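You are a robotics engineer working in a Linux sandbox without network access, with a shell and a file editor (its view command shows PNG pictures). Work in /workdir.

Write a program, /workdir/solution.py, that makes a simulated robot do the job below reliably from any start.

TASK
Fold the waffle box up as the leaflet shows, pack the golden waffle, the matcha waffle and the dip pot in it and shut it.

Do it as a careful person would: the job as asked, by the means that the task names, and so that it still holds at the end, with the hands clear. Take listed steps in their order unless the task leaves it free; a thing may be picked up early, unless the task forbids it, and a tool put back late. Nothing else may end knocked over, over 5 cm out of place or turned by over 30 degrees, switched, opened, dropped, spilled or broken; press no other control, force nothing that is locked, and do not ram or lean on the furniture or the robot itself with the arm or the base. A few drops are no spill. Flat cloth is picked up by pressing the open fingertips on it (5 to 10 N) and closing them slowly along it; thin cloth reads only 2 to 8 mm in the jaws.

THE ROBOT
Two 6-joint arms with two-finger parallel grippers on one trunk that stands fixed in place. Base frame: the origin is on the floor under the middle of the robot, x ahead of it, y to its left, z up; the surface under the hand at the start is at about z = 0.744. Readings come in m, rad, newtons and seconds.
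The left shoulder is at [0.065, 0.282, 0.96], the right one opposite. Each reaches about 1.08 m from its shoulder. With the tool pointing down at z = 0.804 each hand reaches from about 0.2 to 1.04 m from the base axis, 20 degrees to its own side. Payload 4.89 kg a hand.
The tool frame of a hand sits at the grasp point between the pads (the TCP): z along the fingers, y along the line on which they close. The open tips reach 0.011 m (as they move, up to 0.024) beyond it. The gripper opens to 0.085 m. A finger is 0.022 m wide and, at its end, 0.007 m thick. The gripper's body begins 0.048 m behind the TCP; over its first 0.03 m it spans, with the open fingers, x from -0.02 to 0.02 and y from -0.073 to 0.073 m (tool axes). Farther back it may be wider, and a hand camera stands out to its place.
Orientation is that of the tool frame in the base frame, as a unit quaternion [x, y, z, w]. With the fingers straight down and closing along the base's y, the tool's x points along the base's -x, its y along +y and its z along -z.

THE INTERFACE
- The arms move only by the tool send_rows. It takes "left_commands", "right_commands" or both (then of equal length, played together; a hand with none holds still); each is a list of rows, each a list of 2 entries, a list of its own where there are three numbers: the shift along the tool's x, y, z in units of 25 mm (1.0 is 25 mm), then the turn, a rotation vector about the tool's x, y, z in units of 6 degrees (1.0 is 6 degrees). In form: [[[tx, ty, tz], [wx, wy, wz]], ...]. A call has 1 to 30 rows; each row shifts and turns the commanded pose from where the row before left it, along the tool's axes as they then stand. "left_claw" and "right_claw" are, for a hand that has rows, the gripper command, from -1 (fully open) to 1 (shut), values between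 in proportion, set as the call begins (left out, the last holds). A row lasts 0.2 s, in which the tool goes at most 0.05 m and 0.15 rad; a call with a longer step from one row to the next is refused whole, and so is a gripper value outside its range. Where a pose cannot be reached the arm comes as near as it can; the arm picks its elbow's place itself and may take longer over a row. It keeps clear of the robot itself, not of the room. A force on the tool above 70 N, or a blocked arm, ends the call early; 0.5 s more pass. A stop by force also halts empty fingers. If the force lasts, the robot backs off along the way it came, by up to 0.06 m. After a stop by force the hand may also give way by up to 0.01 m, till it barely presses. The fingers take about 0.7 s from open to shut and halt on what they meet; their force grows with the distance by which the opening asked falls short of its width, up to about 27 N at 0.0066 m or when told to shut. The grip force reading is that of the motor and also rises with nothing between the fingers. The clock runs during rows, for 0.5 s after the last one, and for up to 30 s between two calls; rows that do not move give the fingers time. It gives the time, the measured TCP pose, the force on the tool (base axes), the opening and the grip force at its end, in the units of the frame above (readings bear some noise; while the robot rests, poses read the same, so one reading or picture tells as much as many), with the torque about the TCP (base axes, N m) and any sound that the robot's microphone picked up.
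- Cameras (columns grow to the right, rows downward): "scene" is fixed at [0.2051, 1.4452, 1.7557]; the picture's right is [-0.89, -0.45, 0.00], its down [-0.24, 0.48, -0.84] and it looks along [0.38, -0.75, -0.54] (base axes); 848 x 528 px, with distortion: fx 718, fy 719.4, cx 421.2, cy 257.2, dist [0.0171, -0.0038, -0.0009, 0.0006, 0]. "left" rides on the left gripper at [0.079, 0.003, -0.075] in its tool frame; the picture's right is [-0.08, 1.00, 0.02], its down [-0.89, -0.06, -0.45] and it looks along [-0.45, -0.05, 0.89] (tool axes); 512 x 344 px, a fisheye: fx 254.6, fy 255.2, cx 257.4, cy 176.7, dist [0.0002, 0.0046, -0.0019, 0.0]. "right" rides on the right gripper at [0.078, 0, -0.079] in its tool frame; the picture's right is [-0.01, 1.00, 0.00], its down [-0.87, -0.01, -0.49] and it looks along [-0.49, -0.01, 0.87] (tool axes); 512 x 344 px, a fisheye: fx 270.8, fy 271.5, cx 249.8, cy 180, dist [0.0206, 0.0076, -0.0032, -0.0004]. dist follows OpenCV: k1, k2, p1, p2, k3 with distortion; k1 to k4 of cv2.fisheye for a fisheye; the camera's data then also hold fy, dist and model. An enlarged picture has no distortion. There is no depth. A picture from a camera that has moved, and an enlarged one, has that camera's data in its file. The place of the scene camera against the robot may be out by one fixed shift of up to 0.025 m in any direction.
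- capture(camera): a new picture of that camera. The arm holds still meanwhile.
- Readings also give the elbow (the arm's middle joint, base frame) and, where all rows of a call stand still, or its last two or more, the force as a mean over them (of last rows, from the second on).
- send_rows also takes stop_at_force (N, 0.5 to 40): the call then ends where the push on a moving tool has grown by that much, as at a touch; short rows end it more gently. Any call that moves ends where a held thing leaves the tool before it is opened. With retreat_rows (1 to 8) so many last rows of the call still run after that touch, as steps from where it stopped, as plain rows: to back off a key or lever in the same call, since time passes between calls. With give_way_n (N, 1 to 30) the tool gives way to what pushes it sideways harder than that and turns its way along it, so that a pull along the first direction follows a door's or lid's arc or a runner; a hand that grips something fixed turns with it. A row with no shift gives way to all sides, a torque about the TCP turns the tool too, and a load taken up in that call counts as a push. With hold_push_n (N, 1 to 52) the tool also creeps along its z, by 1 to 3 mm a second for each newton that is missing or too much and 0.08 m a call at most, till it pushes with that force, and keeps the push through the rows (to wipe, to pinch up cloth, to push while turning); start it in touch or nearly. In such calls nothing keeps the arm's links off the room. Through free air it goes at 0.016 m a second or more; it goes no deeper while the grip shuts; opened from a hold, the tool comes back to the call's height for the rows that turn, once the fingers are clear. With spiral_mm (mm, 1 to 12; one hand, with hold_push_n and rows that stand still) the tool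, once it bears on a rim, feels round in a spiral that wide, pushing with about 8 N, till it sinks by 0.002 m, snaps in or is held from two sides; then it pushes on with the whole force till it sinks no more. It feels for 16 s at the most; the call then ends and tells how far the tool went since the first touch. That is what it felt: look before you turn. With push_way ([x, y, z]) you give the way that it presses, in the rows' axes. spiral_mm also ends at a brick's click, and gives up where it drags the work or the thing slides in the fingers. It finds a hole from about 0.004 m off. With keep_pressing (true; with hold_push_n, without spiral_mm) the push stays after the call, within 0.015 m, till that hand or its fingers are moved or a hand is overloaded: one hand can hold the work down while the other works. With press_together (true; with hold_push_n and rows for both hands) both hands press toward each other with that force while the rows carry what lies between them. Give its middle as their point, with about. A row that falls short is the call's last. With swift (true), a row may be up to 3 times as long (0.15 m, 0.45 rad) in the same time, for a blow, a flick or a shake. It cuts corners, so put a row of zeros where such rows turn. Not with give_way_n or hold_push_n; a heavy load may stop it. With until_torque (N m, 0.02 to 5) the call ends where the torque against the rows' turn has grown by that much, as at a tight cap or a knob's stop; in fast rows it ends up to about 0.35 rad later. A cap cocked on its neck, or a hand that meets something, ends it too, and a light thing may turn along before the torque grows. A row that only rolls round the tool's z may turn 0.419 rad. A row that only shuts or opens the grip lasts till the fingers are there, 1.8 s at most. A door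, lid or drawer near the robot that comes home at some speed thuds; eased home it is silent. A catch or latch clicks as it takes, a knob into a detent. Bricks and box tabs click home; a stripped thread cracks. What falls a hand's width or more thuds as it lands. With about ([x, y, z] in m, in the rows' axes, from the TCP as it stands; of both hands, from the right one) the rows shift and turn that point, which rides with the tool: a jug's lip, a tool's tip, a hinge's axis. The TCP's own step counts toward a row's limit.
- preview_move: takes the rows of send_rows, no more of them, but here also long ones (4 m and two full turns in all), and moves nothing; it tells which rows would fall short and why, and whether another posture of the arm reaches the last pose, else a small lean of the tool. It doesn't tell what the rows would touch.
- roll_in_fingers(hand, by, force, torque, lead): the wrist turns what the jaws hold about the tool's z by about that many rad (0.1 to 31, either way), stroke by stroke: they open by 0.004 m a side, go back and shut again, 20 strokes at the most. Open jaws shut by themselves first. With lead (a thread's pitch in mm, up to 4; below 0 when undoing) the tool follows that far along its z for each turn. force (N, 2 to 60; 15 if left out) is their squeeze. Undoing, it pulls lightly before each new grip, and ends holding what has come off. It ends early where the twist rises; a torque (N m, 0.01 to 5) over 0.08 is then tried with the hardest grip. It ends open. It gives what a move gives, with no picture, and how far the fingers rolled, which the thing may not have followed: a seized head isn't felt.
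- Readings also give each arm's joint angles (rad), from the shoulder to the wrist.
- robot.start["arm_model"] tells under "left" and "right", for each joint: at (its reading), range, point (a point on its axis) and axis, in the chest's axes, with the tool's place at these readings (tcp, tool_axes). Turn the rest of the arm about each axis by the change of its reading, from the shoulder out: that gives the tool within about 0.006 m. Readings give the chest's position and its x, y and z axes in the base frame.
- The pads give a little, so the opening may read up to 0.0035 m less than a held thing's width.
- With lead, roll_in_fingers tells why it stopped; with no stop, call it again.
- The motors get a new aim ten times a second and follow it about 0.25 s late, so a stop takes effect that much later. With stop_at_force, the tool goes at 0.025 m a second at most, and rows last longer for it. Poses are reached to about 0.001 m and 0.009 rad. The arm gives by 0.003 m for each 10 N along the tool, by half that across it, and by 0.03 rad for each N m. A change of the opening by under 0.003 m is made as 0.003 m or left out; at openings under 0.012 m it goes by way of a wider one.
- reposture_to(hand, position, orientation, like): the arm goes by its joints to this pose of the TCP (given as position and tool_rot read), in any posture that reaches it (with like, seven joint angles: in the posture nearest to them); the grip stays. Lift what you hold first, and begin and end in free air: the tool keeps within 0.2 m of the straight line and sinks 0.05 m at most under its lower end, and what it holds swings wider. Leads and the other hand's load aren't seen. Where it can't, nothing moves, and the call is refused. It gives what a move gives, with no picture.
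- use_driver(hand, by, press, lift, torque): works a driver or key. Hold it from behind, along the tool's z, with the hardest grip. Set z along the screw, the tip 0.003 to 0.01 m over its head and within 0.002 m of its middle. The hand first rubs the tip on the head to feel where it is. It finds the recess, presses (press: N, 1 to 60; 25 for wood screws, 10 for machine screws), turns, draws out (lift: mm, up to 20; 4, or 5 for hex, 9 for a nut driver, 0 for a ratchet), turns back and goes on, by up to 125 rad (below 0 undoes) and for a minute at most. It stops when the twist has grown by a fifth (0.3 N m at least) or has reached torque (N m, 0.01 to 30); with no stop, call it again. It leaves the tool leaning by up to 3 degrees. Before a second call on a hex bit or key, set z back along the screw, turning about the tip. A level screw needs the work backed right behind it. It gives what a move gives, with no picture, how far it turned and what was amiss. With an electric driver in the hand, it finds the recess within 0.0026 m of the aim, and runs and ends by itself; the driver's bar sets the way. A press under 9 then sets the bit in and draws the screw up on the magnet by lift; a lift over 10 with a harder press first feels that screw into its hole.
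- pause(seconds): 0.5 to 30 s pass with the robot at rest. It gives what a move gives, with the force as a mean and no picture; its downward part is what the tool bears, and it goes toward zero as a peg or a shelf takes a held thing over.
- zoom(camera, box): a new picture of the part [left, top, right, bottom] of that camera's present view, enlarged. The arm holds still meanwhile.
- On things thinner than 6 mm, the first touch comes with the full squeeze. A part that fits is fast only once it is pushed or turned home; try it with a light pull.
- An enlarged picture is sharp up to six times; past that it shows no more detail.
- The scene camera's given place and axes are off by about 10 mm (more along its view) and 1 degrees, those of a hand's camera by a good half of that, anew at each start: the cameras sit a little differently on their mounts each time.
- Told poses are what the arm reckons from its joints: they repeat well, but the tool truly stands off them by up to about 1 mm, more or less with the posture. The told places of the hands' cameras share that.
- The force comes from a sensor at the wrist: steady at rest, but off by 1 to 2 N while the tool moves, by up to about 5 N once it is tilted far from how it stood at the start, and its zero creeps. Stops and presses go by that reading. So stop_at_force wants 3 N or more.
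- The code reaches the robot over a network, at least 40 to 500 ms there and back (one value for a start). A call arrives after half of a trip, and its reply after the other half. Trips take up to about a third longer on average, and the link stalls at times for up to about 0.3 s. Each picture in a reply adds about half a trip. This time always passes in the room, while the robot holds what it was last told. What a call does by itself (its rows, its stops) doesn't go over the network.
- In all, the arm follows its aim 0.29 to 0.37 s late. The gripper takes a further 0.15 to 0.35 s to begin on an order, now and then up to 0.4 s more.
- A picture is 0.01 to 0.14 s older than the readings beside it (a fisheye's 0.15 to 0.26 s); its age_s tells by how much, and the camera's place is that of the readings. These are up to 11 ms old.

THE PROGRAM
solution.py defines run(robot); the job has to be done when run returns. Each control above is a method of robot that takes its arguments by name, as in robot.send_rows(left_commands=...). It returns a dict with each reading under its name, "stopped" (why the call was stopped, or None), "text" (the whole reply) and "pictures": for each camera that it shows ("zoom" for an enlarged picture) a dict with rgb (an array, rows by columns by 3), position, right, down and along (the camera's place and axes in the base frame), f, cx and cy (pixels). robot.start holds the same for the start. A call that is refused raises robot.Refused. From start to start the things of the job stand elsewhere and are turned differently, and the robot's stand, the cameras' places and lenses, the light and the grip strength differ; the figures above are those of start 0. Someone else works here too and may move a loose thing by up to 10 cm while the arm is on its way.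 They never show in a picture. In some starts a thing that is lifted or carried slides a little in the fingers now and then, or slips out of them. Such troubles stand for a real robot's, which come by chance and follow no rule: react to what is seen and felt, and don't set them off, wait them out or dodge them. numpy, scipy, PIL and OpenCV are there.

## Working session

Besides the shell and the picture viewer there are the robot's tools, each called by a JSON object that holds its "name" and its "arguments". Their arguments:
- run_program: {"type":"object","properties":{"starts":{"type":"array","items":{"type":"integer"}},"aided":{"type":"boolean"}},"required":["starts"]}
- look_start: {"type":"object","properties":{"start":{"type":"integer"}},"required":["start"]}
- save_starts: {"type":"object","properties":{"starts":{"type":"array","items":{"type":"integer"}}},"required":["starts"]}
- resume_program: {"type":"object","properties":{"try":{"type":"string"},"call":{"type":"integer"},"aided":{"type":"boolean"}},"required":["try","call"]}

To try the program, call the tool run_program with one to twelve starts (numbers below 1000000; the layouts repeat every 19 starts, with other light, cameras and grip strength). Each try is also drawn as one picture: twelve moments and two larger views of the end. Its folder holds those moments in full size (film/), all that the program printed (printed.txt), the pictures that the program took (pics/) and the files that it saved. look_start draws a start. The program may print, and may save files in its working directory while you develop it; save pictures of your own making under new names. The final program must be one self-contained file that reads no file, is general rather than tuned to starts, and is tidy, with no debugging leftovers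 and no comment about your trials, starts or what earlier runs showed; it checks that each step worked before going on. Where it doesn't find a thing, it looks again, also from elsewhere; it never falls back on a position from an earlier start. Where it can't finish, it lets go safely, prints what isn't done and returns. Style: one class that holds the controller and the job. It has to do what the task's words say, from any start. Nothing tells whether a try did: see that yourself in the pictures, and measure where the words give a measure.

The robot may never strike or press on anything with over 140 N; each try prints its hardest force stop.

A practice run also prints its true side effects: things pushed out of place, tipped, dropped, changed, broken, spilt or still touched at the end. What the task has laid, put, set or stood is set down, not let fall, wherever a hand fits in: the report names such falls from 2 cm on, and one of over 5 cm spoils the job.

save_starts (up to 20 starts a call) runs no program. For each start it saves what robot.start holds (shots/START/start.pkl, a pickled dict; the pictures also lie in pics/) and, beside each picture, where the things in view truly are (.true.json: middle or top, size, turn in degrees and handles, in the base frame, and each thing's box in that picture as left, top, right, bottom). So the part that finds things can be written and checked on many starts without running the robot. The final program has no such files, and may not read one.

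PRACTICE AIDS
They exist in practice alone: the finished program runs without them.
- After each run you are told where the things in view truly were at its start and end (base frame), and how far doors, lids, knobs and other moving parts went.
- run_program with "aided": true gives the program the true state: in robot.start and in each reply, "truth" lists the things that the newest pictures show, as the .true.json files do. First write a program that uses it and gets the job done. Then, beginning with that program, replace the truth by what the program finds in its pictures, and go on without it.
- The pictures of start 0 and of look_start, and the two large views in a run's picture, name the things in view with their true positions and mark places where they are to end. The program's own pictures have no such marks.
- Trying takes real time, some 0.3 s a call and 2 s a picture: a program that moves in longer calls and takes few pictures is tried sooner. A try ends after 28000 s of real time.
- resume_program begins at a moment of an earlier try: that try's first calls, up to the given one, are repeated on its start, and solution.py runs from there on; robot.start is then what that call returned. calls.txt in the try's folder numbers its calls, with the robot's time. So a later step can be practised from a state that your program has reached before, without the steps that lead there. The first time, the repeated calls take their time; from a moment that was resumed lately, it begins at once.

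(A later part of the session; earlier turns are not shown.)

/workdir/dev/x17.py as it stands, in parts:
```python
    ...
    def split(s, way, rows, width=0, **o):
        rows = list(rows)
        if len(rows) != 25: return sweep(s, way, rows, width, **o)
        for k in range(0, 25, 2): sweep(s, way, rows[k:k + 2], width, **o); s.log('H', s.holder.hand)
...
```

```bash
cd /workdir && cat > tmp/pots.py <<'E'
import glob,os,cv2,numpy as np
rows=[]
for s,c in ((220,685),(224,900),(233,780),(234,663),(237,808)):
    fs=sorted(glob.glob(f'runs/087_start{s}/pics/*.png'),key=lambda f:int(os.path.basename(f).split('_')[0]))
    fs=[f for f in fs if int(os.path.basename(f).split('_')[0])>c][:8]
    pick=[fs[0],fs[1],fs[4],fs[7]]
    t=[]
    for f in pick:
        im=cv2.resize(cv2.imread(f),(384,258)); cv2.putText(im,f'{s} {os.path.basename(f)}',(4,18),0,.6,(0,255,255),2); t.append(im)
    rows.append(np.hstack(t))
cv2.imwrite('tmp/pots.png',np.vstack(rows))
E
python3 tmp/pots.py; grep -n -i -E "imwrite|open\(|truth|debug|start [0-9]|run [0-9]|pickle|np\.load|TODO" solution.py | head -20; grep -n "^class \|^def " solution.py
```

```text
42:def cos(angle):
46:def sin(angle):
50:def vec(*values):
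54:def unit(v):
58:def heading(v):
62:def wrap(angle, period=360):
66:def turn(axis, angle):
70:def rigid(position, rotation=np.eye(3)):
76:def level(place):
80:def apply(pose, points):
84:def tool(point, rotation, spot=TIP):
89:def tip_length(width):
94:def fingertip(point, normal, rotation):
99:def working_spot(way, width):
104:def stroke(way, rows, width=0):
110:def chain(*links):
115:def lifting(depth, angle, preload=4.5):
121:def scooping(lengths, bends):
127:def blank_panels():
180:def panel_poses(box, angles):
191:def wrist_axes(position, z):
201:def stances(hand, poses):
209:def stance_poses(hand, rows):
218:def arm_shape(hand, poses, width, load=()):
245:def arm_gaps(shape, other):
253:def block_gaps(points, blocks):
262:def project(lens, eye, points):
281:def flat_pixels(points):
286:def sample(image, pixels):
293:class WaffleBoxJob:
1992:def run(robot):
```

View /workdir/tmp/pots.png

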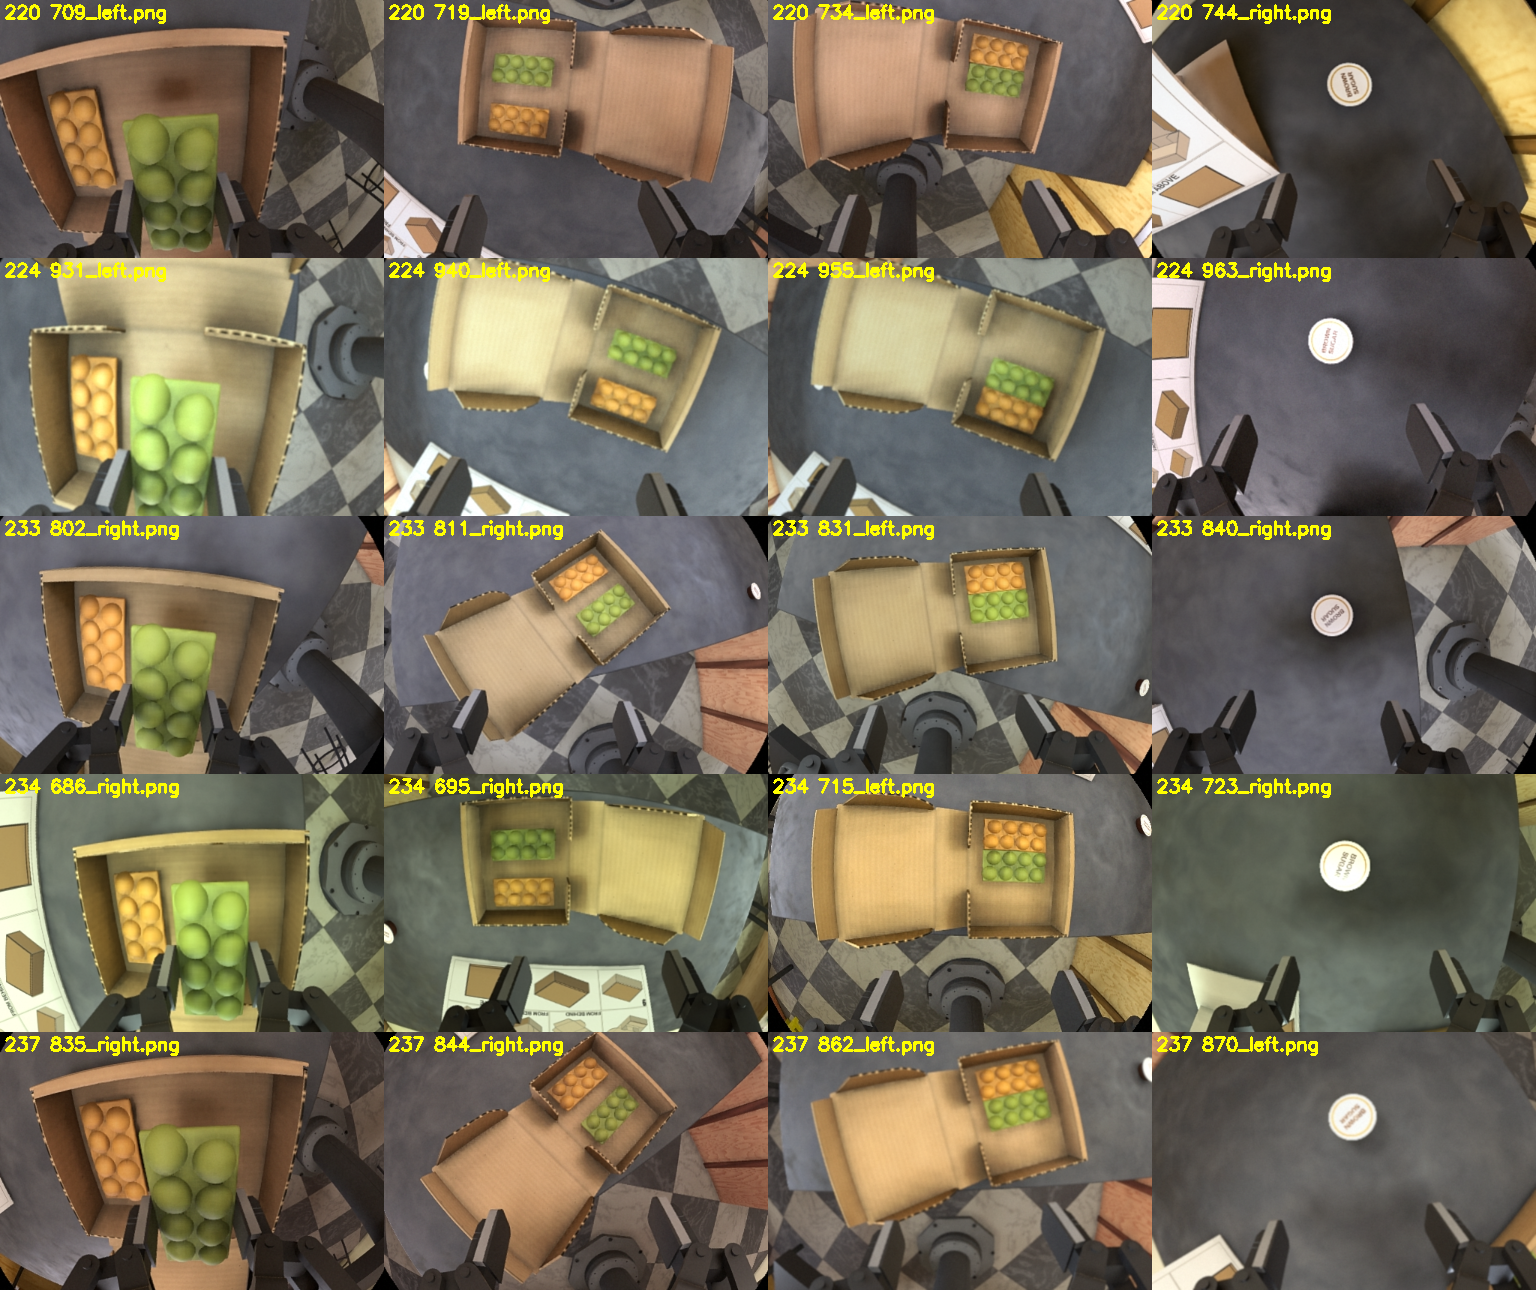

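```bash
cd /workdir && cat > tmp/pots.py <<'E'
import glob,os,cv2,numpy as np
rows=[]
for s,c in ((220,750),(224,970),(233,850),(234,730),(237,880)):
    fs=sorted(glob.glob(f'runs/087_start{s}/pics/*.png'),key=lambda f:int(os.path.basename(f).split('_')[0]))
    fs=[f for f in fs if int(os.path.basename(f).split('_')[0])>c]
    pick=[fs[0],fs[3],fs[-3],fs[-1]]
    t=[]
    for f in pick:
        im=cv2.resize(cv2.imread(f),(384,258)); cv2.putText(im,f'{s} {os.path.basename(f)}',(4,18),0,.6,(0,255,255),2); t.append(im)
    rows.append(np.hstack(t))
cv2.imwrite('tmp/pots2.png',np.vstack(rows))
E
python3 tmp/pots.py
```

```text
(no output)
```

View /workdir/tmp/pots2.png

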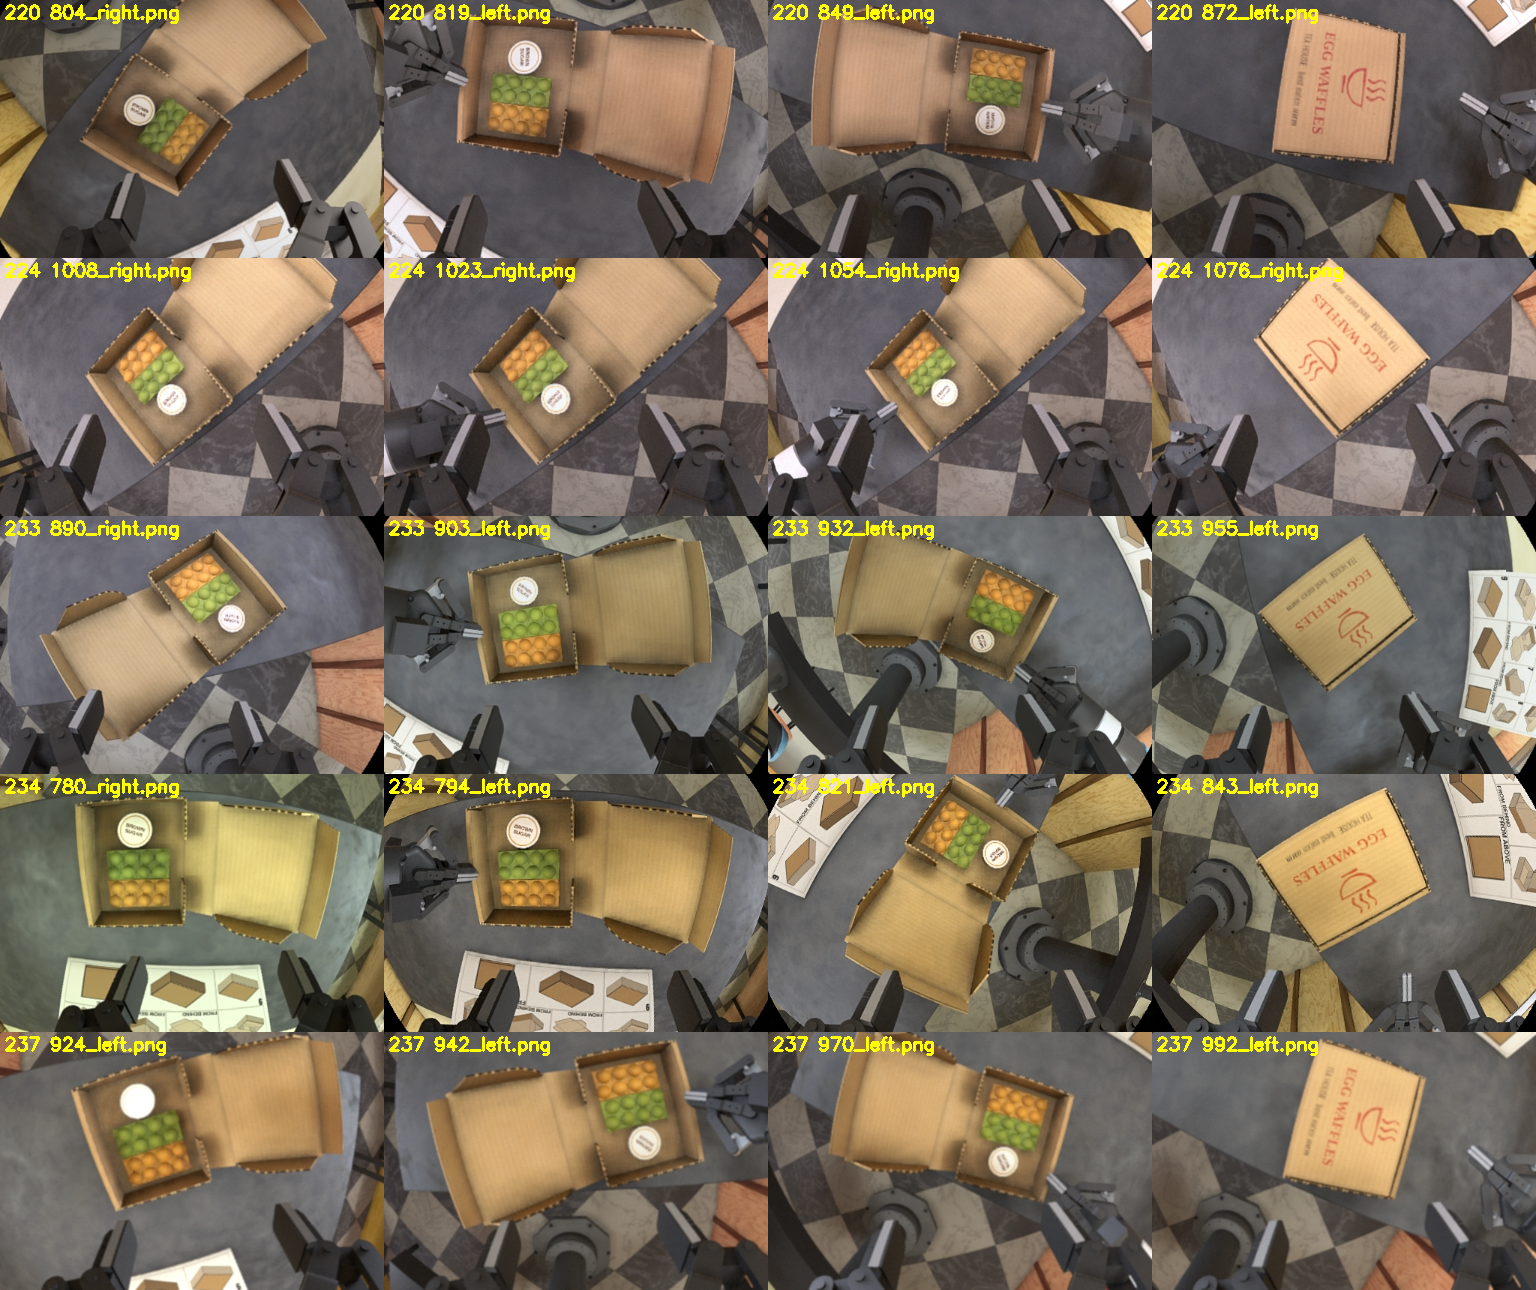

